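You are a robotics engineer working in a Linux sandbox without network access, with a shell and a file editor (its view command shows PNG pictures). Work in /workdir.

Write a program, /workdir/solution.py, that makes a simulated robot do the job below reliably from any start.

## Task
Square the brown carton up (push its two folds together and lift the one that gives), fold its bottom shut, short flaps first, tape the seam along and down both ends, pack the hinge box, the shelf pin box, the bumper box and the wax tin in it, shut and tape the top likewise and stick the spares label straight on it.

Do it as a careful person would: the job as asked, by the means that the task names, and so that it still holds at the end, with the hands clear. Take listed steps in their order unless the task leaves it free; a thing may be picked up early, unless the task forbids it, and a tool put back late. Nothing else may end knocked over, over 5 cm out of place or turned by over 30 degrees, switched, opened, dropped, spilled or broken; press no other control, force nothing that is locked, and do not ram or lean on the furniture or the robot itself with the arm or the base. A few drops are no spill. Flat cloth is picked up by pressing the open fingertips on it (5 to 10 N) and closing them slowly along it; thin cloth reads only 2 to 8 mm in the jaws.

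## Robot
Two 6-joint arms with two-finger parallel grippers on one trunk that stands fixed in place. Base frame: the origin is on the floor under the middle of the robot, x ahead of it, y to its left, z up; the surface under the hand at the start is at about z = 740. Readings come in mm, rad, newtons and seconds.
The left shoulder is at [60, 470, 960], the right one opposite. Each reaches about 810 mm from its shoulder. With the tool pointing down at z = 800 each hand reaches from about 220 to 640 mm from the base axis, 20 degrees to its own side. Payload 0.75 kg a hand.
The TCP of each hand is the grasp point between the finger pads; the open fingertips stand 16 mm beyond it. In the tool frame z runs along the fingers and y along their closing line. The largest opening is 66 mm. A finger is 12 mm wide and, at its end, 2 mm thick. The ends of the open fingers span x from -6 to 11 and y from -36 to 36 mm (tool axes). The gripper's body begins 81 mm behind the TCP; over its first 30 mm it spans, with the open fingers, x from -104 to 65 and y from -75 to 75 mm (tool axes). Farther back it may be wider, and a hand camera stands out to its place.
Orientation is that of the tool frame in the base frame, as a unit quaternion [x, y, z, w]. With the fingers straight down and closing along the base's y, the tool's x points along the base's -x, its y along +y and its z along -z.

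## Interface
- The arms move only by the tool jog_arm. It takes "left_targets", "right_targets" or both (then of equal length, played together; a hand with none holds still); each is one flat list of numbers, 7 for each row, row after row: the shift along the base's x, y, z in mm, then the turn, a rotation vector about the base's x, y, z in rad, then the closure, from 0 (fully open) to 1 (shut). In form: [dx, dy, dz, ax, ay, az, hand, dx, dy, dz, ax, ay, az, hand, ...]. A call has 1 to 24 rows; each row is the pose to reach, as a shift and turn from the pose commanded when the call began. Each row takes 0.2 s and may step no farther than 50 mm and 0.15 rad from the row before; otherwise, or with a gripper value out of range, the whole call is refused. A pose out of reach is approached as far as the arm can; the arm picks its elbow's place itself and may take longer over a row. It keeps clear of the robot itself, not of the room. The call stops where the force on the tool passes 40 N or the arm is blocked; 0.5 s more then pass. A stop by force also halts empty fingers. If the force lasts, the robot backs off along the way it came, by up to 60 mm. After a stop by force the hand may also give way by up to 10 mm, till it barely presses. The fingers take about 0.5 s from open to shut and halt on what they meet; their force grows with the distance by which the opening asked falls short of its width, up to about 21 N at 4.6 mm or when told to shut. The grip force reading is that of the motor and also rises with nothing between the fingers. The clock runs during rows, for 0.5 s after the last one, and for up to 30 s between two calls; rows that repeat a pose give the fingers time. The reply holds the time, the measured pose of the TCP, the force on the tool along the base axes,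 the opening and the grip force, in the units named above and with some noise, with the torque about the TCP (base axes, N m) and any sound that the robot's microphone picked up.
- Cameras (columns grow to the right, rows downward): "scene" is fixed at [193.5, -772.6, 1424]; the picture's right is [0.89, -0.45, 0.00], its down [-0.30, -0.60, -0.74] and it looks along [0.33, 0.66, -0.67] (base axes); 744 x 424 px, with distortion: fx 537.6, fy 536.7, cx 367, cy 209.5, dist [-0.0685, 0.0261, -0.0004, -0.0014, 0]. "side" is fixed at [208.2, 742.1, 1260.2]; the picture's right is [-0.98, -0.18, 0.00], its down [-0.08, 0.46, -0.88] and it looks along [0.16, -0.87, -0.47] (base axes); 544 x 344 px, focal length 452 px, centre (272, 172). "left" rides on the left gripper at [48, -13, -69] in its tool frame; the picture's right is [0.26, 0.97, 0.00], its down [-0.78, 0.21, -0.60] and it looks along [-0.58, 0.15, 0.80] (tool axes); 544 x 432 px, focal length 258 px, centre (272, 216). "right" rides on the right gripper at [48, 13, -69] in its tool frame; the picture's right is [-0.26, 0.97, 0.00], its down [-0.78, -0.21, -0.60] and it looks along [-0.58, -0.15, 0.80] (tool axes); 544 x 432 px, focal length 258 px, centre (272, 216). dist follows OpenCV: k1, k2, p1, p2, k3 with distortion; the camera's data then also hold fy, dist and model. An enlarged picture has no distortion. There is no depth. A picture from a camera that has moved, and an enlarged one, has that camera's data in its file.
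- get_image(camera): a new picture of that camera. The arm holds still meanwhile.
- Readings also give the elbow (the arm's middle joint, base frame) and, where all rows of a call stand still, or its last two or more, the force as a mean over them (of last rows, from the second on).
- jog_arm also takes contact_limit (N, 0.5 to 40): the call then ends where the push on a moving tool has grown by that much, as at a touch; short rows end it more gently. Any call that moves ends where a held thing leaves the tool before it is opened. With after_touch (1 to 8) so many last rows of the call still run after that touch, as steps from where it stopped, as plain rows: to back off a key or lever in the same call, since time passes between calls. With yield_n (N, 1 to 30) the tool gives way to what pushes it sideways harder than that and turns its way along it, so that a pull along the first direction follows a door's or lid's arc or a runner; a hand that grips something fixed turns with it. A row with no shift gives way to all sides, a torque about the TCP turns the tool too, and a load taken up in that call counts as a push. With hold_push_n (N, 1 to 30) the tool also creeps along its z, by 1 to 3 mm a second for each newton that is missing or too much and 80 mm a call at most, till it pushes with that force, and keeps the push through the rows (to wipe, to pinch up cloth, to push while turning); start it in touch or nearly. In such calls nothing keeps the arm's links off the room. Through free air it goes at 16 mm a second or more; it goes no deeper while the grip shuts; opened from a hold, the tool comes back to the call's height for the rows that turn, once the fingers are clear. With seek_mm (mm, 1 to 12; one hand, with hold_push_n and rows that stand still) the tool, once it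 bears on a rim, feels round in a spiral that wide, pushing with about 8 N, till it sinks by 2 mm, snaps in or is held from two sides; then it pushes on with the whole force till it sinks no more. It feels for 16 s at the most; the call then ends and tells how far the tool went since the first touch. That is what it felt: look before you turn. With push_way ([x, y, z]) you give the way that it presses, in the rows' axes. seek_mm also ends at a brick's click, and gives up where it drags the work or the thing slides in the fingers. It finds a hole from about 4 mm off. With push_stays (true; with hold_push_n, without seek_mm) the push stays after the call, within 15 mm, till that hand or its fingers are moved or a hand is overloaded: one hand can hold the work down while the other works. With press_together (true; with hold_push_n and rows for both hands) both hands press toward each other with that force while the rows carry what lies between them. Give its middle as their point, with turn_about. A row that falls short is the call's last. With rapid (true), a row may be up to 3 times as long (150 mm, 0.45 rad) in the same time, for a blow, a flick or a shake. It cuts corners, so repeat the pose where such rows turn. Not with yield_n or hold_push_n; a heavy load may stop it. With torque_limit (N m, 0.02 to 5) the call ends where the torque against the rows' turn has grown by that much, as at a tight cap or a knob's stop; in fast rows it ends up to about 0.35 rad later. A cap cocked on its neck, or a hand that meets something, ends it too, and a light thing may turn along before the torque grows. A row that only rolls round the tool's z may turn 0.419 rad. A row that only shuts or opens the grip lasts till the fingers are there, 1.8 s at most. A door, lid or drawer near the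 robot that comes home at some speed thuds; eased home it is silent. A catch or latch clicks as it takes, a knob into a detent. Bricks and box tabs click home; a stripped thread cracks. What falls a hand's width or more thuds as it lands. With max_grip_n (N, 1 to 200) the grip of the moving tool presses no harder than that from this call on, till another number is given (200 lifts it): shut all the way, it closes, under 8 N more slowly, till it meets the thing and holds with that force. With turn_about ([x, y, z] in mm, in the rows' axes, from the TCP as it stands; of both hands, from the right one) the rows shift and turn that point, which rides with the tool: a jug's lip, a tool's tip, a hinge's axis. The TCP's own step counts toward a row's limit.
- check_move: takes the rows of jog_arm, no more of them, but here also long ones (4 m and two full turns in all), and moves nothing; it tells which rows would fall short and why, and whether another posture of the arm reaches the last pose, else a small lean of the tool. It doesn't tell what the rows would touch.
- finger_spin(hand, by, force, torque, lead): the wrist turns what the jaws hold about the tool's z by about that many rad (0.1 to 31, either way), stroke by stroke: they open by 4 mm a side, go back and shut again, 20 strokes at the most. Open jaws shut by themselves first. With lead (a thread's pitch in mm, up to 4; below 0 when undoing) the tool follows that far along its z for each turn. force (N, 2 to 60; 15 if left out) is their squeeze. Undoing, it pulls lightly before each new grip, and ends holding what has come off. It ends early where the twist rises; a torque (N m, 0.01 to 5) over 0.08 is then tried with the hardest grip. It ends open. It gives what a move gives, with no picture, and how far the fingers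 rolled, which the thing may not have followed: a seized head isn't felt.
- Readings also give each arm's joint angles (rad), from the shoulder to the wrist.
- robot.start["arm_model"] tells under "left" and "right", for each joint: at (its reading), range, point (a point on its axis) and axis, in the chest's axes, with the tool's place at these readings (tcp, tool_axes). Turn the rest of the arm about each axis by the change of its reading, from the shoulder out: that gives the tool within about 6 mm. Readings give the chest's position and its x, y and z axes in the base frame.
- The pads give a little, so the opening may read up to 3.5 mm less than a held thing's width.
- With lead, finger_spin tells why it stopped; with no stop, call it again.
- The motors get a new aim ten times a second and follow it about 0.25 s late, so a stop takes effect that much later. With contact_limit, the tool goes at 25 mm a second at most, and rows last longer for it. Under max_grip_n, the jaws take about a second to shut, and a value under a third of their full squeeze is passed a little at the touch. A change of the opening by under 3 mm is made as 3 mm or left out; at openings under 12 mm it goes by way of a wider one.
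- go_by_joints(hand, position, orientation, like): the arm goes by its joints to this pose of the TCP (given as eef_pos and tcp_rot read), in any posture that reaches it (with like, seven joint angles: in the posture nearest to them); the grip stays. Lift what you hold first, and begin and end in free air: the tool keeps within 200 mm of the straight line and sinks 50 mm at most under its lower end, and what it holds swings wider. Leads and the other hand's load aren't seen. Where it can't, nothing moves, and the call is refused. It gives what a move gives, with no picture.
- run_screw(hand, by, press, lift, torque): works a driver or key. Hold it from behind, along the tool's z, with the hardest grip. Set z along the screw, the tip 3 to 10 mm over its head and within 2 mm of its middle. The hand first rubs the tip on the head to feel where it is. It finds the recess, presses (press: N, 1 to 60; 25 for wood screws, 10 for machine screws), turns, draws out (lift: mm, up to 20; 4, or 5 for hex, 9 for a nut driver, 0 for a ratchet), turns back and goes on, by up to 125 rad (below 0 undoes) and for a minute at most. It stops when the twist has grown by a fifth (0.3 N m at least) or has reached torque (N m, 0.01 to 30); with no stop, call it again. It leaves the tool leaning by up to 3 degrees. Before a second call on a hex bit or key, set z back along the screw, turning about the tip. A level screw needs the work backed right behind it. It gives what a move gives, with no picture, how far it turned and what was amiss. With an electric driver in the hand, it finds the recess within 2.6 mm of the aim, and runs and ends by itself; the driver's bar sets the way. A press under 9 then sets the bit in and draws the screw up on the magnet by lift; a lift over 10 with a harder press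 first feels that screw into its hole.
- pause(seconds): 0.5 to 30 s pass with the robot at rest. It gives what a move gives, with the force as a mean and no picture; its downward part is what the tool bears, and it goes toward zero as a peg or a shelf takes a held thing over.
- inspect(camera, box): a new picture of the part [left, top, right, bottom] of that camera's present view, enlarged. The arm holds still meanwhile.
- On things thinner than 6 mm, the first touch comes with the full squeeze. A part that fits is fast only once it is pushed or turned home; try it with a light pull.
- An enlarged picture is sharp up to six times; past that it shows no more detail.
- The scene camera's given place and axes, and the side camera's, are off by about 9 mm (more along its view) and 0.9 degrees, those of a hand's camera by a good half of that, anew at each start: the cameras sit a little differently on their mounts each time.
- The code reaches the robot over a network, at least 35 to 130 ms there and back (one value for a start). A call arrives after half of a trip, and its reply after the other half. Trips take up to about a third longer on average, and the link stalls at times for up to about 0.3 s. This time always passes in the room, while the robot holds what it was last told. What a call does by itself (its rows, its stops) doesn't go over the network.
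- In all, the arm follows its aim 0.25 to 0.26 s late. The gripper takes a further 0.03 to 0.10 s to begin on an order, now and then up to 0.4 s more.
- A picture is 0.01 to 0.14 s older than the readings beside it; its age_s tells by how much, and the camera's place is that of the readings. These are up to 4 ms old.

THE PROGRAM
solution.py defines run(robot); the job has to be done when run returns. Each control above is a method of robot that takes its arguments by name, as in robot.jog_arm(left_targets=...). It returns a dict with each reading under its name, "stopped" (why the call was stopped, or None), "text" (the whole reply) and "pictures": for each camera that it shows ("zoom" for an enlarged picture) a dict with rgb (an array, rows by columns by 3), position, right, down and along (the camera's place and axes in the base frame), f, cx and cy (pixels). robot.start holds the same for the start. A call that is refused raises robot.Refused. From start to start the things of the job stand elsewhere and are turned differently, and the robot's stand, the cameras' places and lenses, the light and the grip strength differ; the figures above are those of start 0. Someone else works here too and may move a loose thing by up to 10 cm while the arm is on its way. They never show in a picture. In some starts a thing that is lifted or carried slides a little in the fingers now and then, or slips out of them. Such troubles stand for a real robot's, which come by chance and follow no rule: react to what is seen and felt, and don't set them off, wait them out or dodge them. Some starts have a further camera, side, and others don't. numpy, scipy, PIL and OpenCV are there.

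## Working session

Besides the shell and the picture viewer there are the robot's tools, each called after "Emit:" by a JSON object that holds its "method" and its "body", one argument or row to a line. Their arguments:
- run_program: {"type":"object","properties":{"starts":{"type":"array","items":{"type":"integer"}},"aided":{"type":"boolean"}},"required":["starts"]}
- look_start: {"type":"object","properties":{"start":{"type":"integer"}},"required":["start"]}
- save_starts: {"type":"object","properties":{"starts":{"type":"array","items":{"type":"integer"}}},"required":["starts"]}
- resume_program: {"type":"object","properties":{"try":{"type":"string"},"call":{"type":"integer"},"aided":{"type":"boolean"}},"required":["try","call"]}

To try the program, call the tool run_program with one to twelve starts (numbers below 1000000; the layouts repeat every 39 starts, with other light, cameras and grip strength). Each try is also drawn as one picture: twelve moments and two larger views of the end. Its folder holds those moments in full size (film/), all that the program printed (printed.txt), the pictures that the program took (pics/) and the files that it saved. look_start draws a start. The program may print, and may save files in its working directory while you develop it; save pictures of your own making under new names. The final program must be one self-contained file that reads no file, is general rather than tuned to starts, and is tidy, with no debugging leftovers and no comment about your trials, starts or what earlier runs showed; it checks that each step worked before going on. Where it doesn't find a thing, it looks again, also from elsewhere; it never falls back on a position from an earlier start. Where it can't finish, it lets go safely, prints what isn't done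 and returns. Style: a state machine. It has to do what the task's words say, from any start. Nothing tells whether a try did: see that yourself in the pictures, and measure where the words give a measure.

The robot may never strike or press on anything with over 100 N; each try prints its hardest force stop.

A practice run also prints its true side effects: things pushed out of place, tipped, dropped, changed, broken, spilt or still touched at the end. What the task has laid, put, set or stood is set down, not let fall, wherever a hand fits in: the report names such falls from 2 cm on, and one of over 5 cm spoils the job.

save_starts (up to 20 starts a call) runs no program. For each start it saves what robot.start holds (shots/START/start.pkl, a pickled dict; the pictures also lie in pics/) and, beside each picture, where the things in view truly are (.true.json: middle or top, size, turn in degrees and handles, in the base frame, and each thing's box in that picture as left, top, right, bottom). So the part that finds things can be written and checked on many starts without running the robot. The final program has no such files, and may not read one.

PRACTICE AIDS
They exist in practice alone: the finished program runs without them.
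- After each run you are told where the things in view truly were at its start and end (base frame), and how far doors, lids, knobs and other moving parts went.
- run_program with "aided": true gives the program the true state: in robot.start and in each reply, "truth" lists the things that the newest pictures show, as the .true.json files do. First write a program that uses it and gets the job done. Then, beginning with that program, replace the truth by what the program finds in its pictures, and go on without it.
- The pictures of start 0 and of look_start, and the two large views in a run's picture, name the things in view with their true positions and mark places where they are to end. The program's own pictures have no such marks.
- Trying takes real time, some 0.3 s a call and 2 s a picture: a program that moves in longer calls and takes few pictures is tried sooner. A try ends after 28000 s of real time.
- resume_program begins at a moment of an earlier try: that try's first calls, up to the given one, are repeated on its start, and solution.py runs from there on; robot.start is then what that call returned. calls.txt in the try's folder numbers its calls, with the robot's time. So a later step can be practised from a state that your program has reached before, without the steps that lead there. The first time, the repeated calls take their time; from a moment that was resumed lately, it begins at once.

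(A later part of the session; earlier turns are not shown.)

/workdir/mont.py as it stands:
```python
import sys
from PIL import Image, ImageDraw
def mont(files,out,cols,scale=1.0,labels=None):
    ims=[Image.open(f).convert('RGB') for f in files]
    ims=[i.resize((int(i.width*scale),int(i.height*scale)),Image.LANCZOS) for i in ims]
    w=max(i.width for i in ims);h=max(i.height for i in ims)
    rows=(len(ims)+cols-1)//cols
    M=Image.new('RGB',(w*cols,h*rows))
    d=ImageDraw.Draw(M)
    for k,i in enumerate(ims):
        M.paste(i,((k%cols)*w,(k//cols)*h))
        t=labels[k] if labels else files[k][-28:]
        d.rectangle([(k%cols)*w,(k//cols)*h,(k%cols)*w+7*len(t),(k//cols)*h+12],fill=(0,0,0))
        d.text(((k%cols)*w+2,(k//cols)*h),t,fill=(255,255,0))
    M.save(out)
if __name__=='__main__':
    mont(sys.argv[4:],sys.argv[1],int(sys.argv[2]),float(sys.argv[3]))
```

```bash
cd /workdir && ls && cat src/a_core.py
```

```text
ana.py
ba.py
cal
dev.py
e.py
fit.py
gen.py
idn.py
lay.py
lib0.py
lr.sh
mk.sh
mont.py
pics
plot.py
runs
sfm.py
shots
solution.py
src
start0
t.py
v
import cv2
import numpy as np
from scipy.spatial.transform import Rotation

LEFT, RIGHT = "left", "right"
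HANDS = (LEFT, RIGHT)
SIDE = {LEFT: 1, RIGHT: -1}
TABLE = 740.0


class Failure(Exception):
    """A step did not work and cannot be mended."""


# ------------------------------------------------------------------ geometry

def vec(*values):
    return np.array(values, float)


EX, EY, EZ = np.eye(3)
ZERO = np.zeros(3)
DOWN = np.diag([-1.0, 1.0, -1.0])


def unit(v):
    return np.asarray(v, float) / np.linalg.norm(v)


def turn(rotvec):
    return cv2.Rodrigues(np.asarray(rotvec, float))[0]


def turn_of(matrix):
    return Rotation.from_matrix(matrix).as_rotvec()


def rx(degrees):
    return turn(EX * np.radians(degrees))


def ry(degrees):
    return turn(EY * np.radians(degrees))


def rz(degrees):
    return turn(EZ * np.radians(degrees))


def frame(z, y):
    """Axes with this z and a y as near as can be to the given one."""
    z = unit(z)
    y = unit(y - z * np.dot(y, z))
    return np.column_stack([np.cross(y, z), y, z])


def heading(v):
    return np.degrees(np.arctan2(v[1], v[0]))


def wrap(angle, period=2 * np.pi):
    return (angle + period / 2) % period - period / 2


def blend(a, b, k):
    """The pose at the share k of the way from pose a to pose b."""
    return a[0] + k * (b[0] - a[0]), turn(k * turn_of(b[1] @ a[1].T)) @ a[1]


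def apart(a, b):
    """Distance and angle between two poses."""
    return np.linalg.norm(a[0] - b[0]), np.arccos(np.clip((np.trace(a[1].T @ b[1]) - 1) / 2, -1, 1))


# ---------------------------------------------------------------------- arms

class Arm:
    """Kinematics, calibration and servo model of one arm.

    Joint vectors are motor readings. The robot's rows refer to the nominal
    chain; `pose` and `solve` refer to the calibrated one."""

    UPPER, FORE, HAND = np.hypot(60, 300), 300.0, 199.7
    LIMITS = np.array([[-3.05, -1.81, 0.55, -3.05, -1.83, -3.05], [3.05, 1.22, 3.0, 3.05, 2.19, 3.05]])
    STIFFNESS = vec(65, 400, 400, 70, 120, 50)
    SAG = vec(0, 0.0023, 0.0023, 0.013, 0.009, 0.006)
    STICTION = vec(0.004, 0.009, 0.007, 0.004, 0.002, 0.004)
    TOOL = np.array([[0.0, 0, 1], [0, 1, 0], [-1, 0, 0]])

    def __init__(self, hand):
        self.hand = hand
        self.sense = -SIDE[hand]
        self.shoulder = vec(60, 470 * SIDE[hand], 960)
        self.errors = np.zeros(18)  # joint offsets, base shift and tilt, camera shift and tilt
        self.q = self.command = None
        self.slip = np.zeros(6)
        self.grip = 0.0
        self.load = ZERO
        self.aim = None

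    def chain(self, q):
        """Nominal TCP, tool axes, and each joint's point and axis."""
        s = self.sense
        points, axes, at, R = [], [], self.shoulder, np.eye(3)
        links = ((s * EZ, q[0], ZERO), (EY, q[1], vec(60, 0, 300)), (EY, q[2] - np.pi / 2, self.FORE * EX),
                 (s * EX, q[3], ZERO), (EY, q[4], ZERO), (s * EX, q[5], self.HAND * EX))
        for axis, angle, link in links:
            points.append(at)
            axes.append(R @ axis)
            R = R @ turn(axis * angle)
            at = at + R @ link
        return at, R @ self.TOOL, np.array(points), np.array(axes)

    def pose(self, q=None, errors=None):
        e = self.errors if errors is None else errors
        p, R = self.chain((self.q if q is None else q) + e[:6])[:2]
        tilt = turn(e[9:12])
        return self.shoulder + e[6:9] + tilt @ (p - self.shoulder), tilt @ R

    def solutions(self, p, R):
        """The two wrist postures for a pose; none if it is out of reach."""
        tilt = turn(self.errors[9:12])
        R = tilt.T @ R
        w = tilt.T @ (p - self.shoulder - self.errors[6:9]) - R[:, 2] * self.HAND
        cos_elbow = (w @ w - self.UPPER ** 2 - self.FORE ** 2) / (2 * self.UPPER * self.FORE)
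        if abs(cos_elbow) > 1:
            return []
        elbow, bend, waist = np.arccos(cos_elbow), np.arctan2(60, 300), np.arctan2(w[1], w[0])
        lift = (np.arctan2(np.hypot(w[0], w[1]), w[2]) - bend
                - np.arctan2(self.FORE * np.sin(elbow), self.UPPER + self.FORE * np.cos(elbow)))
        M = (turn(EZ * waist) @ turn(EY * (lift + elbow + bend - np.pi / 2))).T @ R @ self.TOOL.T
        s = self.sense
        return [wrap(vec(s * waist, lift, elbow + bend, s * np.arctan2(k * M[1, 0], -k * M[2, 0]),
                         k * np.arccos(np.clip(M[0, 0], -1, 1)), s * np.arctan2(k * M[0, 1], k * M[0, 2]))
                     - self.errors[:6]) for k in (1, -1)]

    def track(self, poses, q):
        """Joint angles along poses, going on from q without a jump; None if out of reach."""
        out = []
        for p, R in poses:
            options = [q + wrap(s - q) for s in self.solutions(p, R)]
            if not options:
                return None
            q = min(options, key=lambda s: np.abs(s - q).sum())
            out.append(q)
        return np.array(out)

    def margin(self, Q):
        """How far a joint track stays from the joint limits and from the straight wrist."""
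        if Q is None:
            return -9.0
        Q = np.atleast_2d(Q)
        return min((Q - self.LIMITS[0]).min(), (self.LIMITS[1] - Q).min(), np.abs(Q[:, 4]).min() - 0.1)

    def plan(self, poses):
        """The best margin along poses, and the joint track that has it."""
        tracks = [self.track(poses, q) for q in self.solutions(*poses[0])] or [None]
        best = max(tracks, key=self.margin)
        return self.margin(best), best

    def jacobian(self, q):
        p, _, points, axes = self.chain(q)
        return np.cross(axes, p - points).T / 1000

    def lead(self, q, slip, force=ZERO):
        """How far the command must run ahead of q against gravity and friction, and to exert a force."""
        p, R, points, axes = self.chain(q)
        elbow, wrist = points[2], points[3]
        masses = ((0.8, (self.shoulder + elbow) / 2, 2), (0.9, (elbow + wrist) / 2, 3), (0.3, wrist, 3),
                  (0.75, p + R @ vec(-15, 0, -110), 6))
        weight = sum(9.81e-3 * m * np.cross(axes, c - points)[:, 2] * (np.arange(6) < n) for m, c, n in masses)
        push = np.cross(axes, p - points) @ (force + self.load) / 1000
        return self.SAG * weight + self.STICTION * slip + push / self.STIFFNESS

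    def slipped(self, slip, step):
        return np.clip(slip + step / 0.002, -1, 1)


class Rig:
    """The robot in the calibrated frame."""

    def __init__(self, robot):
        self.robot = robot
        self.arms = {h: Arm(h) for h in HANDS}
        self.reply = None
        self.read(robot.start)
        for arm in self.arms.values():
            self.rebase(arm)

    def read(self, reply):
        if "left_joint angles" not in reply:
            return reply
        self.reply = reply
        for h, arm in self.arms.items():
            q = np.delete(np.array(reply[h + "_joint angles"], float), 2)
            if arm.q is not None:
                arm.slip = arm.slipped(arm.slip, q - arm.q)
            arm.q = q
        return reply

    @staticmethod
    def rebase(arm):
        """The hand is free: what it was told follows from where it is."""
        arm.command = arm.q + arm.lead(arm.q, arm.slip)
        arm.aim = arm.pose()

    def pose(self, hand):
        return self.arms[hand].pose()

    def force(self, hand):
        return np.array(self.reply[hand + "_wrist_force"], float)

    def opening(self, hand):
        return self.reply[hand + "_opening"]

    def play(self, commands, **options):
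        """Send joint commands, equally many for each hand; returns why the robot stopped, if it did."""
        poses = {h: [self.arms[h].chain(q)[:2] for q in [self.arms[h].command, *Q]] for h, Q in commands.items()}
        limit = 2.9 if options.get("rapid") else 0.97
        rows = {h: [] for h in commands}
        for i in range(len(next(iter(commands.values())))):
            gaps = [apart(P[i], P[i + 1]) for P in poses.values()]
            n = max(1, int(np.ceil(max(max(d / 50, a / 0.15) for d, a in gaps) / limit)))
            for h, P in poses.items():
                rows[h] += [blend(P[i], P[i + 1], k / n) for k in range(1, n + 1)]
        origin = {h: P[0] for h, P in poses.items()}
        for first in range(0, len(next(iter(rows.values()))), 24):
            targets = {}
            for h, P in rows.items():
                p0, R0 = origin[h]
                part = P[first:first + 24]
                targets[h + "_targets"] = [float(x) for p, R in part
                                           for x in (*(p - p0), *turn_of(R @ R0.T), self.arms[h].grip)]
                origin[h] = part[-1]
            stopped = self.read(self.robot.jog_arm(**targets, **options))["stopped"]
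            if stopped:
                for h in commands:
                    self.arms[h].command = self.arms[h].q.copy()
                    self.arms[h].aim = self.pose(h)
                return stopped
        for h, Q in commands.items():
            self.arms[h].command = Q[-1]
        return None

    def follow(self, tracks, forces=None, free=True, rest=1, **options):
        """Run joint tracks. forces: what each hand is to exert, one vector or one for each point of its track."""
        commands = {}
        for h, Q in tracks.items():
            arm = self.arms[h]
            F = np.broadcast_to((forces or {}).get(h, ZERO), (len(Q), 3))
            last, slip, out = arm.q, arm.slip, []
            for q, f in zip(Q, F):
                slip, last = arm.slipped(slip, q - last), q
                out.append(q + arm.lead(q, slip, f))
            commands[h] = out + out[-1:] * rest
        stopped = self.play(commands, **options)
        for h, Q in tracks.items():
            if not stopped:
                if free and not forces:
                    self.rebase(self.arms[h])
                self.arms[h].aim = self.arms[h].pose(Q[-1])
        return stopped

    def move(self, ways, step=35.0, forces=None, **options):
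        """Move in straight lines through waypoints (pose lists of equal length), the hands in step.

        forces: for each hand one vector, or one for the start and one for each waypoint."""
        ways = {h: [self.arms[h].aim, *way] for h, way in ways.items()}
        shares = []
        for i in range(len(next(iter(ways.values()))) - 1):
            gaps = [apart(way[i], way[i + 1]) for way in ways.values()]
            n = max(1, int(np.ceil(max(max(d / step, a / min(0.13, step / 150)) for d, a in gaps))))
            shares += [(i, k / n) for k in range(1, n + 1)]
        tracks, pushes = {}, {}
        for h, way in ways.items():
            arm = self.arms[h]
            tracks[h] = arm.track([blend(way[i], way[i + 1], k) for i, k in shares], arm.q)
            if tracks[h] is None or (tracks[h] < arm.LIMITS[0] - 0.02).any() or (tracks[h] > arm.LIMITS[1] + 0.02).any():
                raise Failure(f"the {h} arm cannot reach {np.round(way[-1][0])}")
            if forces and h in forces:
                F = np.broadcast_to(forces[h], (len(way), 3))
                pushes[h] = np.array([F[i] + k * (F[i + 1] - F[i]) for i, k in shares])
        return self.follow(tracks, pushes, **options)

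    def place(self, goals, within=1.5, tries=3, **options):
        """Bring free hands to poses and correct what is left."""
        for _ in range(tries + 1):
            stopped = self.move({h: [goal] for h, goal in goals.items()}, **options)
            gaps = {h: apart(self.pose(h), goal) for h, goal in goals.items()}
            goals = {h: goal for h, goal in goals.items() if gaps[h][0] > within or gaps[h][1] > within / 100}
            if stopped or not goals:
                return stopped
        return None

    def sweep(self, goals):
        """Go by the joints, which is for free air only; a straight wrist is passed in one quick row."""
        for _ in range(3):
            for h, goal in goals.items():
                arm = self.arms[h]
                if arm.q[4] * goal[4] < 0:
                    near = arm.q + (goal - arm.q) * arm.q[4] / (arm.q[4] - goal[4])
                    near[4] = 0.21 * np.sign(arm.q[4])
                    self.interpolate({h: near})
                    self.follow({h: [arm.q - 0.42 * np.sign(arm.q[4]) * np.eye(6)[4]]}, rapid=True)
            if self.interpolate(goals):
                raise Failure("an arm was stopped on its way")
            goals = {h: q for h, q in goals.items() if np.abs(self.arms[h].q - q).max() > 0.25}
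            if not goals:
                return
        raise Failure("an arm did not get to its posture")

    def interpolate(self, goals):
        n = 1
        while True:
            tracks = {h: np.linspace(self.arms[h].q, q, n + 1) for h, q in goals.items()}
            poses = [[self.arms[h].chain(q)[:2] for q in Q] for h, Q in tracks.items()]
            worst = max(max(d / 42, a / 0.135) for P in poses for d, a in map(apart, P, P[1:]))
            worst = max(worst, max(np.abs(Q[1] - Q[0]).max() for Q in tracks.values()) / 0.2)
            if worst <= 1:
                return self.follow({h: Q[1:] for h, Q in tracks.items()})
            n = max(n + 1, int(n * worst))

    def grip(self, closures, **options):
        for h, closure in closures.items():
            self.arms[h].grip = closure
        return self.play({h: [self.arms[h].command] * 2 for h in closures}, **options)
```

```bash
cd /workdir && cat dev.py && cat e.py && cat mk.sh lr.sh && ls runs | tail -10
```

```text
import pickle,time
np.set_printoptions(precision=1,suppress=True,linewidth=220)
L,Rt=LEFT,RIGHT
def V(*a): return vec(*a)
class Dev(Rig):
    def __init__(s,robot,grips=(0,0),start=0):
        s.truth={}
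        super().__init__(robot)
        if start is not None:
            for h,e in pickle.load(open('/workdir/cal/%d.pkl'%start,'rb')).items(): s.arms[h].errors=e
        for h,g in zip(HANDS,grips): s.arms[h].grip=g; s.rebase(s.arms[h])
    def read(s,r):
        if 'truth' in r:
            s.fresh={t['name'] for t in r['truth']}; s.truth.update({t['name']:t for t in r['truth']})
        if r.get('stopped'): print('STOP',r['stopped'][:110])
        return super().read(r)
    def pic(s,c): return s.read(s.robot.get_image(camera=c))['pictures'][c]
    def zoom(s,c,box): return s.read(s.robot.inspect(camera=c,box=[int(b) for b in box]))['pictures']['zoom']
    def part(s,n): return s.truth.get('brown carton '+n)
    def state(s,which=''):
        o=[]
        for n,t in sorted(s.truth.items()):
            if n not in s.fresh: continue
            if n=='brown carton': o.append('C%s y%.0f t%.0f'%([int(x) for x in t['centre']],t['yaw'],t['tilt']))
            elif n.startswith('brown carton') and 'now' in t and (n.endswith('left wall') or abs(t['now'])>1.5 and 'flap' in n or n.endswith('right wall') and 'brown carton left wall' not in s.fresh): o.append(''.join(w[0] if w!='bottom' else 'B' for w in n.split()[2:])+f"={t['now']:.0f}")
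        return ' '.join(o)
    def pr(s,tag='',hs=HANDS,extra=''):
        print(tag,*['%s%s F%s'%(h[0],(s.pose(h)[0]).round().astype(int).tolist(),s.force(h).round().astype(int).tolist()) for h in hs],s.state(),extra)
    def walls(s):
        l,r=V(*s.part('left wall')['centre']),V(*s.part('right wall')['centre'])
        if l[1]<r[1]: l,r=r,l
        return (l+r)/2,rz(heading(l-r)-90)
def lean(back,beta):
    z=-(np.cos(np.radians(beta))*EZ+np.sin(np.radians(beta))*back); return frame(z,np.cross(z,back))
def run(robot):
    b=Dev(robot,(.85,.85))
    c,Y=b.walls()
    def fold(h,a,r=50,off=0):
        s=SIDE[h]; t=np.radians(a); beta=np.interp(a,[0,90,140,175],[50,35,18,0 if h==Rt else 15])
        R=Y@rx(-s*beta)@rz(-s*90)@DOWN
        p=c+Y@V(0,s*(122-r*np.sin(t)+(3+off)*np.cos(t)),46+r*np.cos(t)+(3+off)*np.sin(t))
        return p-R@V(10,0,16),R
    def arc(a0,a1,step=15,hs=HANDS):
        n=int(np.ceil(abs(a1-a0)/step)); b.move({h:[fold(h,a) for a in np.linspace(a0,a1,n+1)[1:]] for h in hs},step=12,free=False); b.pr(a1)
    arc(40,150); b.read(robot.pause(seconds=15)); arc(150,50); b.read(robot.pause(seconds=5)); b.pr('later')
    for i in range(2): arc(50,150); arc(150,50)
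    arc(50,160); arc(160,170); arc(170,185); arc(185,50)
#!/bin/bash
cat src/*.py dev.py e.py > solution.py; date +%T
#!/bin/bash
# montage of the pictures of the last run: lr.sh cols scale [glob]
d=$(ls -d runs/* | sort -V | tail -1)
python3 mont.py v/a.png ${1:-3} ${2:-1} $(ls $d/pics/${3:-*}.png | grep -v '/000_')
echo $d
037_start0
038_start0
039_start0
040_start0
041_start0
042_start0
043_start0
044_start0
045_start0
046_start0
```

```bash
cd /workdir && sed -n '/^def run/,$p' runs/045_start0/solution.py; echo ------; sed -n '/^def run/,$p' runs/044_start0/solution.py; echo -----; sed -n '/^def run/,$p' runs/043_start0/solution.py; tail -5 runs/046_start0/calls.txt; cat runs/046_start0/printed.txt
```

```text
def run(robot):
    b=Dev(robot,(.85,.85))
    c,Y=b.walls(); N={L:-1,Rt:1}
    def fold(h,a,off=0,dy=0):
        s=SIDE[h]; t=np.radians(a); r=np.interp(a,[0,60,90],[74,70,62]); g=np.radians(np.interp(a,[0,45,90],[28,20,8]))
        R=lean(Y@V(N[h]*np.sin(g),s*np.cos(g),0),55)
        p=c+Y@V(N[h]*(87-r*np.sin(t)+(2+off+5*np.cos(t))*np.cos(t)),dy,50.5+r*np.cos(t)+(2+off)*np.sin(t))
        return p-R@V(np.interp(a,[20,60],[3,10]),0,16),R
    b.move({h:[(b.pose(h)[0]+V(0,SIDE[h]*30,70),b.pose(h)[1])] for h in HANDS})
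    G={}
    for h in HANDS:
        m,Q=b.arms[h].plan([fold(h,a) for a in range(0,100,10)]); print(h,m,Q[0],Q[-1],fold(h,0)[1][:,0])
        p,R=fold(h,0,off=15,dy=SIDE[h]*20); G[h]=b.arms[h].track([(p+V(0,0,70),R)],Q[0])[0]
    b.sweep(G); b.place({h:fold(h,0,off=12) for h in HANDS}); b.pr('at')
    def arc(a0,a1,step=15):
        n=int(np.ceil(abs(a1-a0)/step)); b.move({h:[fold(h,a) for a in np.linspace(a0,a1,n+1)[1:]] for h in HANDS},step=12,free=False); b.pr(a1)
    for a in range(0,90,15): arc(a,a+15)
    b.pic('scene'); b.pic('side'); b.pic(L); b.pic(Rt)
------
def run(robot):
    b=Dev(robot,(.2,.5))
    c,Y=b.walls()
    def fold(h,a,r=50,off=0):
        s=SIDE[h]; t=np.radians(a); beta=np.interp(a,[0,90,140],[50,35,22])
        R=Y@rx(-s*beta)@rz(-s*90)@DOWN
        p=c+Y@V(0,s*(122-r*np.sin(t)+(3+off)*np.cos(t)),46+r*np.cos(t)+(3+off)*np.sin(t))
        return p-R@V(np.interp(a,[20,60],[-6,10]),0,16),R
    b.move({Rt:[(b.pose(Rt)[0]+V(0,-30,30),b.pose(Rt)[1])]})
    G={}
    for h in HANDS:
        m,Q=b.arms[h].plan([fold(h,a) for a in range(-20,150,10)]); print(h,m,Q[0],Q[-1]); b.arms[h].grip=.85
        p,R=fold(h,0,off=40); G[h]=b.arms[h].track([(p+V(0,0,80),R)],Q[0])[0]
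    b.sweep(G); b.place({h:fold(h,0,off=12) for h in HANDS}); b.pr('at')
    def arc(a0,a1,step=15):
        n=int(np.ceil(abs(a1-a0)/step)); b.move({h:[fold(h,a) for a in np.linspace(a0,a1,n+1)[1:]] for h in HANDS},step=12,free=False); b.pr(a1)
    arc(0,30); arc(30,60); arc(60,90); arc(90,0); arc(0,105); arc(105,120); arc(120,20); arc(20,135); arc(135,150); b.pic('scene'); b.pic('side'); arc(150,40)
-----
def run(robot):
    b=Dev(robot,(.2,.2)); A=b.arms[Rt]
    c,Y=b.walls(); c2=V(375,-100,876); Y2=rz(0)
    G=frame(rz(25)@EX,-EZ); g=V(-115,0,86.5)
    def hold(c,Y,phi,back=0): M=Y@ry(phi); return c+M@(g-back*EX),M@G
    way=[hold(c,Y,0,45),hold(c,Y,0),hold(c+V(-5,5,40),Y,10),hold((c+c2)/2*V(1,1,0)+V(0,0,930),Y,45),hold(c2+V(0,0,35),Y2,80),hold(c2+V(0,0,15),Y2,90),hold(c2,Y2,90),hold(c2,Y2,90,50)]
    m,Q=A.plan([blend(a,e,k/5) for a,e in zip(way,way[1:]) for k in range(6)]); print(m,Q[0],Q[-1])
    b.move({h:[(b.pose(h)[0]+V(0,SIDE[h]*40,150 if h==L else 30),b.pose(h)[1])] for h in HANDS})
    A.grip=.3
    up=(way[0][0]+V(-10,0,110),way[0][1])
    b.sweep({Rt:A.track([up],Q[0])[0],L:b.arms[L].solutions(V(330,300,1050),DOWN)[0]})
    b.place({Rt:way[0]}); b.pr('pre'); b.place({Rt:way[1]}); b.pr('in')
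    b.grip({Rt:1}); b.pr('grip',extra=b.opening(Rt)); A.load=V(0,0,1.2)
    for w in way[2:-1]: b.move({Rt:[w]},step=15); b.pr('',[Rt],extra=b.opening(Rt))
    A.load=ZERO; b.grip({Rt:.5}); b.move({Rt:[way[-1]]}); b.pr('out')
    b.pic('scene'); b.pic('side')
79 146.1 s jog_arm
80 150.1 s jog_arm
81 151.2 s jog_arm
82 152.4 s jog_arm
83 156.8 s jog_arm
150 l[366, -19, 910] F[1, -3, 4] r[368, -190, 904] F[-4, 0, 2] C[282, -104, 876] y-89 t90 lBf=137 lw=88 rBf=142 
50 l[369, -16, 978] F[6, -7, 0] r[370, -196, 977] F[5, 4, 0] C[282, -104, 876] y-89 t90 lBf=83 lw=88 rBf=86 
later l[368, -15, 977] F[4, -5, -1] r[369, -197, 977] F[4, 3, -1] C[282, -104, 876] y-89 t90 lBf=83 lw=88 rBf=86 
150 l[366, -18, 907] F[2, -4, 3] r[368, -191, 904] F[-4, -1, 1] C[283, -103, 876] y-89 t90 lBf=140 lw=88 rBf=144 
50 l[367, -16, 977] F[5, -7, -1] r[370, -197, 977] F[4, 2, -1] C[283, -103, 876] y-89 t90 lBf=83 lw=88 rBf=87 
150 l[367, -18, 910] F[0, 0, 3] r[368, -191, 902] F[-4, 0, 2] C[283, -103, 876] y-89 t90 lBf=138 lw=88 rBf=145 
50 l[368, -15, 977] F[5, -8, 0] r[370, -196, 976] F[6, 4, 0] C[283, -103, 876] y-89 t90 lBf=83 lw=88 rBf=87 
160 l[364, -14, 901] F[4, -10, 0] r[369, -196, 898] F[-4, -2, 1] C[283, -103, 876] y-89 t90 lBf=148 lw=88 rBf=154 
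170 l[362, -7, 899] F[5, -12, 0] r[368, -201, 895] F[-4, 0, 0] C[282, -100, 876] y-89 t90 lBf=153 lw=88 rBf=165 
185 l[355, -5, 902] F[6, -21, 0] r[364, -199, 894] F[4, 18, 4] C[277, -99, 876] y-88 t90 lBf=152 lw=88 rBf=166 
50 l[369, -16, 978] F[6, -8, 1] r[370, -196, 977] F[4, 3, -1] C[279, -100, 876] y-89 t90 lBf=90 lw=89 rBf=97 
```

View /workdir/start0/pics/000_scene.png

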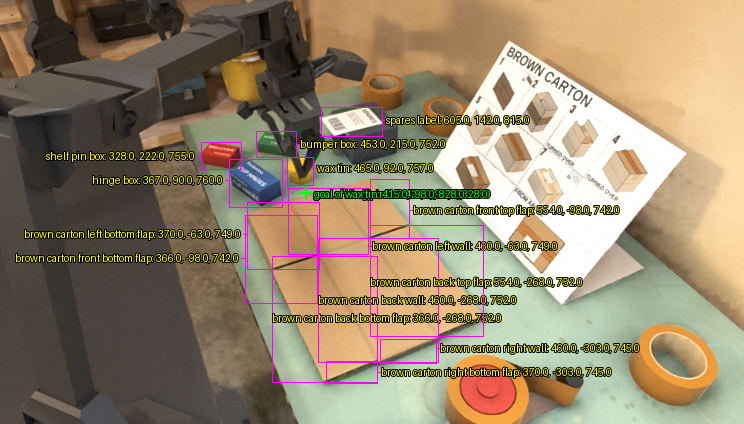

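```bash
cd /workdir && sed -n '/^def run/,$p' runs/045_start0/solution.py > e.py && ./mk.sh
```

```text
07:36:49
```

Emit:
{"method": "resume_program", "body": {
  "try": "046_start0",
  "call": 83,
  "aided": true
}}

```text
start 0: the program ran to its end; ended at 172 s after 16 calls; force stops 0; side effects: spares back bottom is still touched; spares front bottom is still touched; picture: runs/047_start0/film.png
truly, at the start (base frame, mm): brown carton middle [460.0, -98.0, 742.0], turned -90.0 degrees; hinge box middle [367.0, 90.0, 760.0], turned -70.0 degrees; brown carton inside top [415.0, -98.0, 828.0], turned -90.0 degrees; shelf pin box middle [328.0, 222.0, 755.0], turned 138.0 degrees; bumper box middle [453.0, 215.0, 752.0], turned 140.0 degrees; wax tin middle [465.0, 92.0, 757.0], turned -99.0 degrees; spares label middle [605.0, 142.0, 815.0], turned -90.0 degrees; brown carton back bottom flap middle [366.0, -268.0, 752.0], turned to 0.0 degrees (shut 90.0, open 0.0); brown carton front bottom flap middle [366.0, -98.0, 742.0], turned to 0.0 degrees (shut 90.0, open 0.0); brown carton back wall middle [460.0, -268.0, 752.0], turned to 178.0 degrees (shut 90.0, open 0.0); brown carton left bottom flap middle [370.0, -63.0, 749.0], turned to 0.0 degrees (shut 90.0, open 0.0); brown carton right bottom flap middle [370.0, -303.0, 745.0], turned to -0.0 degrees (shut 90.0, open 0.0); brown carton left wall middle [460.0, -63.0, 749.0], turned to 2.0 degrees (shut 90.0, open 0.0); brown carton right wall middle [460.0, -303.0, 745.0], turned to 2.0 degrees (shut 90.0, open 0.0); brown carton back top flap middle [554.0, -268.0, 752.0], turned to 0.0 degrees (shut 90.0, open 0.0); brown carton front top flap middle [554.0, -98.0, 742.0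], turned to 0.0 degrees (shut 90.0, open 0.0)
truly, at the end (base frame, mm): brown carton middle [271.0, -114.0, 876.0], turned -90.0 degrees; hinge box middle [356.0, 86.0, 760.0], turned -80.0 degrees; brown carton inside top [357.0, -114.0, 921.0], turned -90.0 degrees; shelf pin box middle [328.0, 222.0, 755.0], turned 138.0 degrees; bumper box middle [453.0, 215.0, 752.0], turned 140.0 degrees; wax tin middle [465.0, 92.0, 757.0], turned -99.0 degrees; spares label middle [605.0, 142.0, 815.0], turned -90.0 degrees; brown carton back bottom flap middle [401.0, -108.0, 931.0], turned to 84.6 degrees (shut 90.0, open 0.0); brown carton front bottom flap middle [313.0, -114.0, 933.0], turned to 82.0 degrees (shut 90.0, open 0.0); brown carton left bottom flap middle [359.0, -32.0, 923.0], turned to 89.7 degrees (shut 90.0, open 0.0); brown carton back wall middle [444.0, -108.0, 876.0], turned to 87.9 degrees (shut 90.0, open 0.0); brown carton right bottom flap middle [356.0, -190.0, 918.0], turned to 96.8 degrees (shut 90.0, open 0.0); brown carton left wall middle [357.0, 11.0, 876.0], turned to 92.1 degrees (shut 90.0, open 0.0); brown carton right wall middle [358.0, -233.0, 876.0], turned to 92.1 degrees (shut 90.0, open 0.0); brown carton back top flap middle [442.0, -108.0, 783.0], turned to 3.1 degrees (shut 90.0, open 0.0); brown carton front top flap middle [270.0, -114.0, 783.0], turned to -0.4 degrees (shut 90.0, open 0.0)
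truly, parts that move: brown carton back bottom flap turns from 90 (shut) to 0 (open) degrees: 0 at the start, -1.5 to 84.6 on the way, 84.6 at the end; brown carton front bottom flap turns from 90 (shut) to 0 (open) degrees: 0 at the start, -1.5 to 82 on the way, 82 at the end; brown carton back wall turns from 90 (shut) to 0 (open) degrees: 178 at the start, 87.9 to 178 on the way, 87.9 at the end; brown carton left bottom flap turns from 90 (shut) to 0 (open) degrees: 0 at the start, 0 to 152.6 on the way, 89.7 at the end; brown carton right bottom flap turns from 90 (shut) to 0 (open) degrees: -0 at the start, -0 to 166.1 on the way, 96.8 at the end; brown carton left wall turns from 90 (shut) to 0 (open) degrees: 2 at the start, 2 to 92.1 on the way, 92.1 at the end; brown carton right wall turns from 90 (shut) to 0 (open) degrees: 2 at the start, 2 to 92.1 on the way, 92.1 at the end; brown carton back top flap turns from 90 (shut) to 0 (open) degrees: 0 at the start, 0 to 3.1 on the way, 3.1 at the end
left 0.1359807230337072 [ 1.3  0.3  1.6 -0.5  0.3  0.6] [ 1.   0.5  1.5  1.1  0.4 -1.3] [-0.3  0.5 -0.8]
right 0.470467383101403 [ 0.4  0.7  1.   1.   1.6 -1.7] [ 0.5  0.3  1.8  1.2  1.  -1.9] [ 0.3 -0.5 -0.8]
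at l[258, -91, 1011] F[2, -6, 0] r[479, -108, 1011] F[1, 0, 2] C[279, -100, 876] y-89 t90 ftf=2 lBf=90 lw=89 rBf=97 
15 l[272, -97, 1012] F[-7, 6, 0] r[455, -117, 1005] F[13, 4, -2] C[274, -108, 876] y-88 t89 bBf=7 fBf=8 lBf=90 lw=88 rBf=97 
30 l[280, -101, 1010] F[-10, 7, 2] r[442, -121, 1001] F[15, 3, 0] C[268, -113, 876] y-89 t90 bBf=14 fBf=16 ftf=2 lBf=90 lw=90 rBf=97 
45 l[295, -103, 1000] F[-9, 5, 1] r[427, -123, 996] F[14, 0, 3] C[264, -115, 876] y-91 t90 bBf=25 fBf=35 ftf=3 lBf=90 lw=92 rBf=97 
60 l[313, -103, 987] F[-11, 6, 3] r[415, -122, 987] F[10, -2, 5] C[266, -115, 876] y-91 t90 bBf=42 btf=2 fBf=53 lBf=90 lw=92 rBf=97 
75 l[324, -102, 975] F[-8, 6, 4] r[400, -112, 970] F[7, 2, 4] C[269, -115, 876] y-90 t90 bBf=66 btf=2 fBf=65 lBf=90 lw=92 rBf=97 
90 l[338, -95, 958] F[-3, 4, 4] r[395, -109, 951] F[2, 0, 6] C[271, -114, 876] y-90 t90 bBf=84 btf=3 fBf=82 lBf=90 lw=92 rBf=97
```

```bash
cd /workdir && ./lr.sh 2 1
```

```text
runs/047_start0
```

View /workdir/v/a.png

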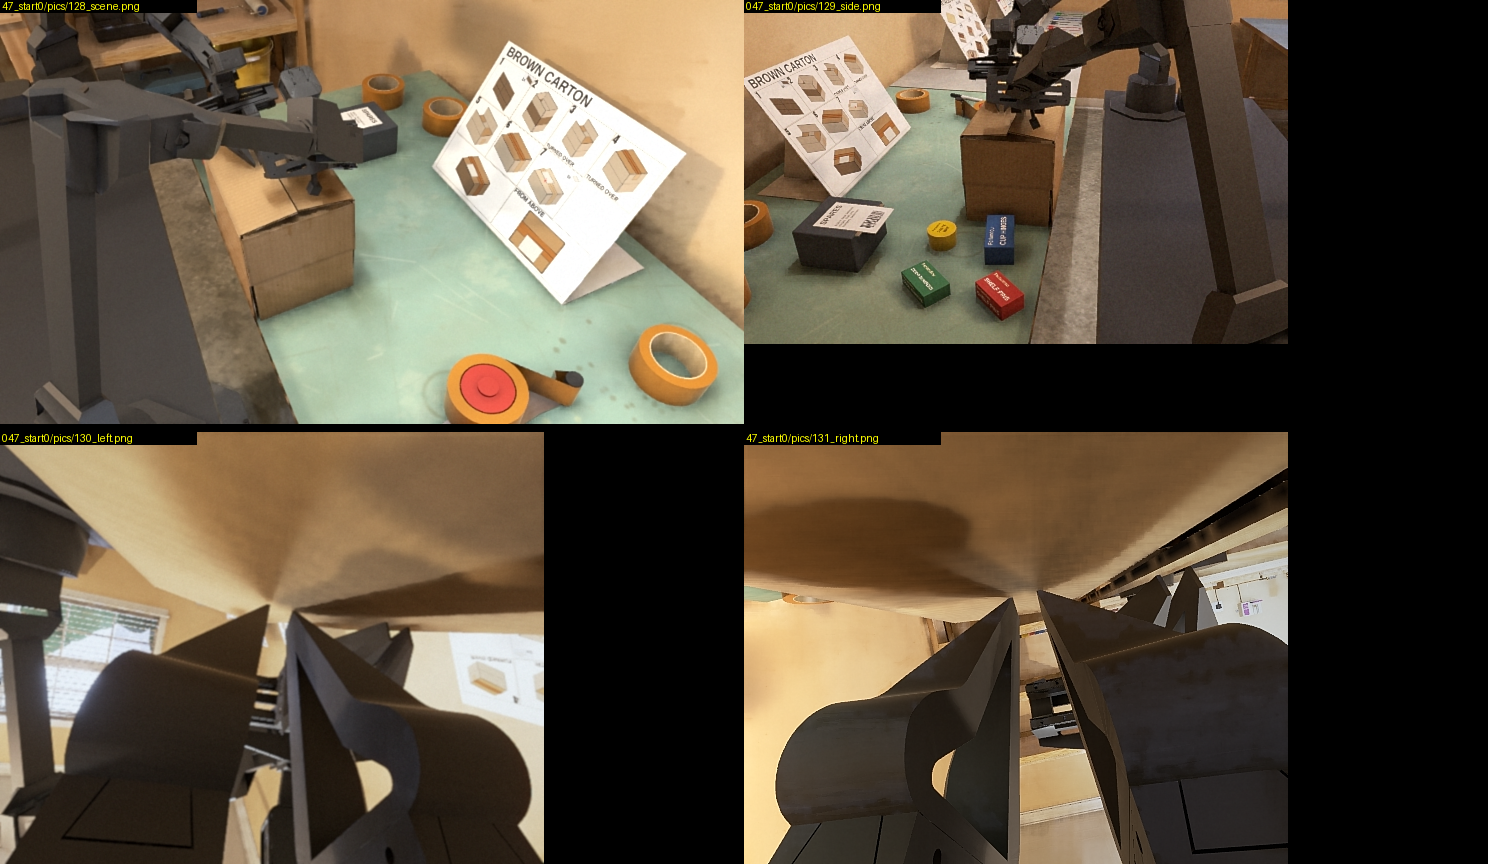

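```bash
cd /workdir && ls v; ls runs/02[1-6]*/pics | head -80; sed -n '/^def run/,$p' runs/022_start0/solution.py; sed -n '/^def run/,$p' runs/024_start0/solution.py
```

```text
a.png
ba.pkl
m.png
sfm.pkl
t0.png
t1.png
t2.png
t3.png
t4.png
t5.png
x0.pkl
runs/021_start0/pics:
000_left.json
000_left.png
000_right.json
000_right.png
000_scene.json
000_scene.png
000_side.json
000_side.png
003_right.json
003_right.png
007_right.json
007_right.png
013_right.json
013_right.png
019_right.json
019_right.png
020_scene.json
020_scene.png

runs/022_start0/pics:
000_left.json
000_left.png
000_right.json
000_right.png
000_scene.json
000_scene.png
000_side.json
000_side.png
016_scene.json
016_scene.png
017_side.json
017_side.png
019_scene.json
019_scene.png
020_side.json
020_side.png
022_left.json
022_left.png

runs/023_start0/pics:
018_side.json
018_side.png

runs/024_start0/pics:
019_side.json
019_side.png
026_scene.json
026_scene.png
027_side.json
027_side.png
034_scene.json
034_scene.png
035_side.json
035_side.png
036_zoom.json
036_zoom.png

runs/025_start0/pics:
035_scene.json
035_scene.png
039_left.json
039_left.png
040_zoom.json
040_zoom.png
044_zoom.json
044_zoom.png
047_zoom.json
047_zoom.png
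051_zoom.json
051_zoom.png
052_scene.json
052_scene.png

runs/026_start0/pics:
036_scene.json
036_scene.png
047_left.json
047_left.png
048_zoom.json
def run(robot):
    b=Bot(robot)
    c=V(474,-529,769); R=RZ(10)
    H=c+R@V(-100,-17,0); N=c+R@V(150,-17,-29)
    Rt=R@DOWN
    b.go('right',H+V(0,0,60),Rt,0,fix=1)
    b.go('right',H+V(0,0,-2),Rt,0,fix=1)
    b.grip('right',1,2); gun(b,'grip')
    for a in (15,30,45,60,75,88):
        P=N+R@RY(a)@R.T@(H-N)+R@V(-a*1.2,0,8)
        b.go('right',P,R@RY(-a*.9)@DOWN,step=15,astep=.06); gun(b,a)
    b.go('right',b.p('right')+V(0,0,60),RY(-80)@DOWN); gun(b,'up'); b.pic('scene'); b.pic('side')
    b.go('right',V(430,-250,1100),RY(-80)@DOWN,step=20); gun(b,'over'); b.pic('scene'); b.pic('side')
    b.go('left',V(400,60,900),RX(-60)@RZ(-90)@DOWN); b.pic('left')
def run(robot):
    b=Bot(robot,{'left':0,'right':1})
    b.go('left',V(330,250,1050))
    b.go('right',b.p('right')+V(0,0,30),RY(-62)@DOWN); gun(b,'p')
    r=jgo(b,'right',V(450,-80,1070),RY(-62)@DOWN,like=V(1,0,1.5,-1.1,1,1.5)); gun(b,'j'); b.show()
    b.go('right',V(450,-80,1040),RY(-62)@DOWN,fix=1); gun(b,'j')
    b.pic('scene'); b.pic('side')
    r=b.up(robot.jog_arm(right_targets=sum([[0,0,-4*i,0,0,0,1] for i in range(1,18)],[]),contact_limit=6)); print(r['text'][:300]); gun(b,'touch')
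    for i in range(4):
        r=nudge(b,{'right':(V(0,-35,0),V(0,0,0))},4,1); gun(b,'pull')
    print(r['text']); print([t['name'] for t in b.truth])
    b.pic('scene'); b.pic('side')
    b.zoom('side',[150,60,380,220])
```

```bash
cd /workdir && python3 mont.py v/a.png 3 1 runs/021_start0/pics/003_right.png runs/021_start0/pics/007_right.png runs/021_start0/pics/013_right.png runs/024_start0/pics/036_zoom.png runs/025_start0/pics/040_zoom.png runs/026_start0/pics/048_zoom.png
```

```text
(no output)
```

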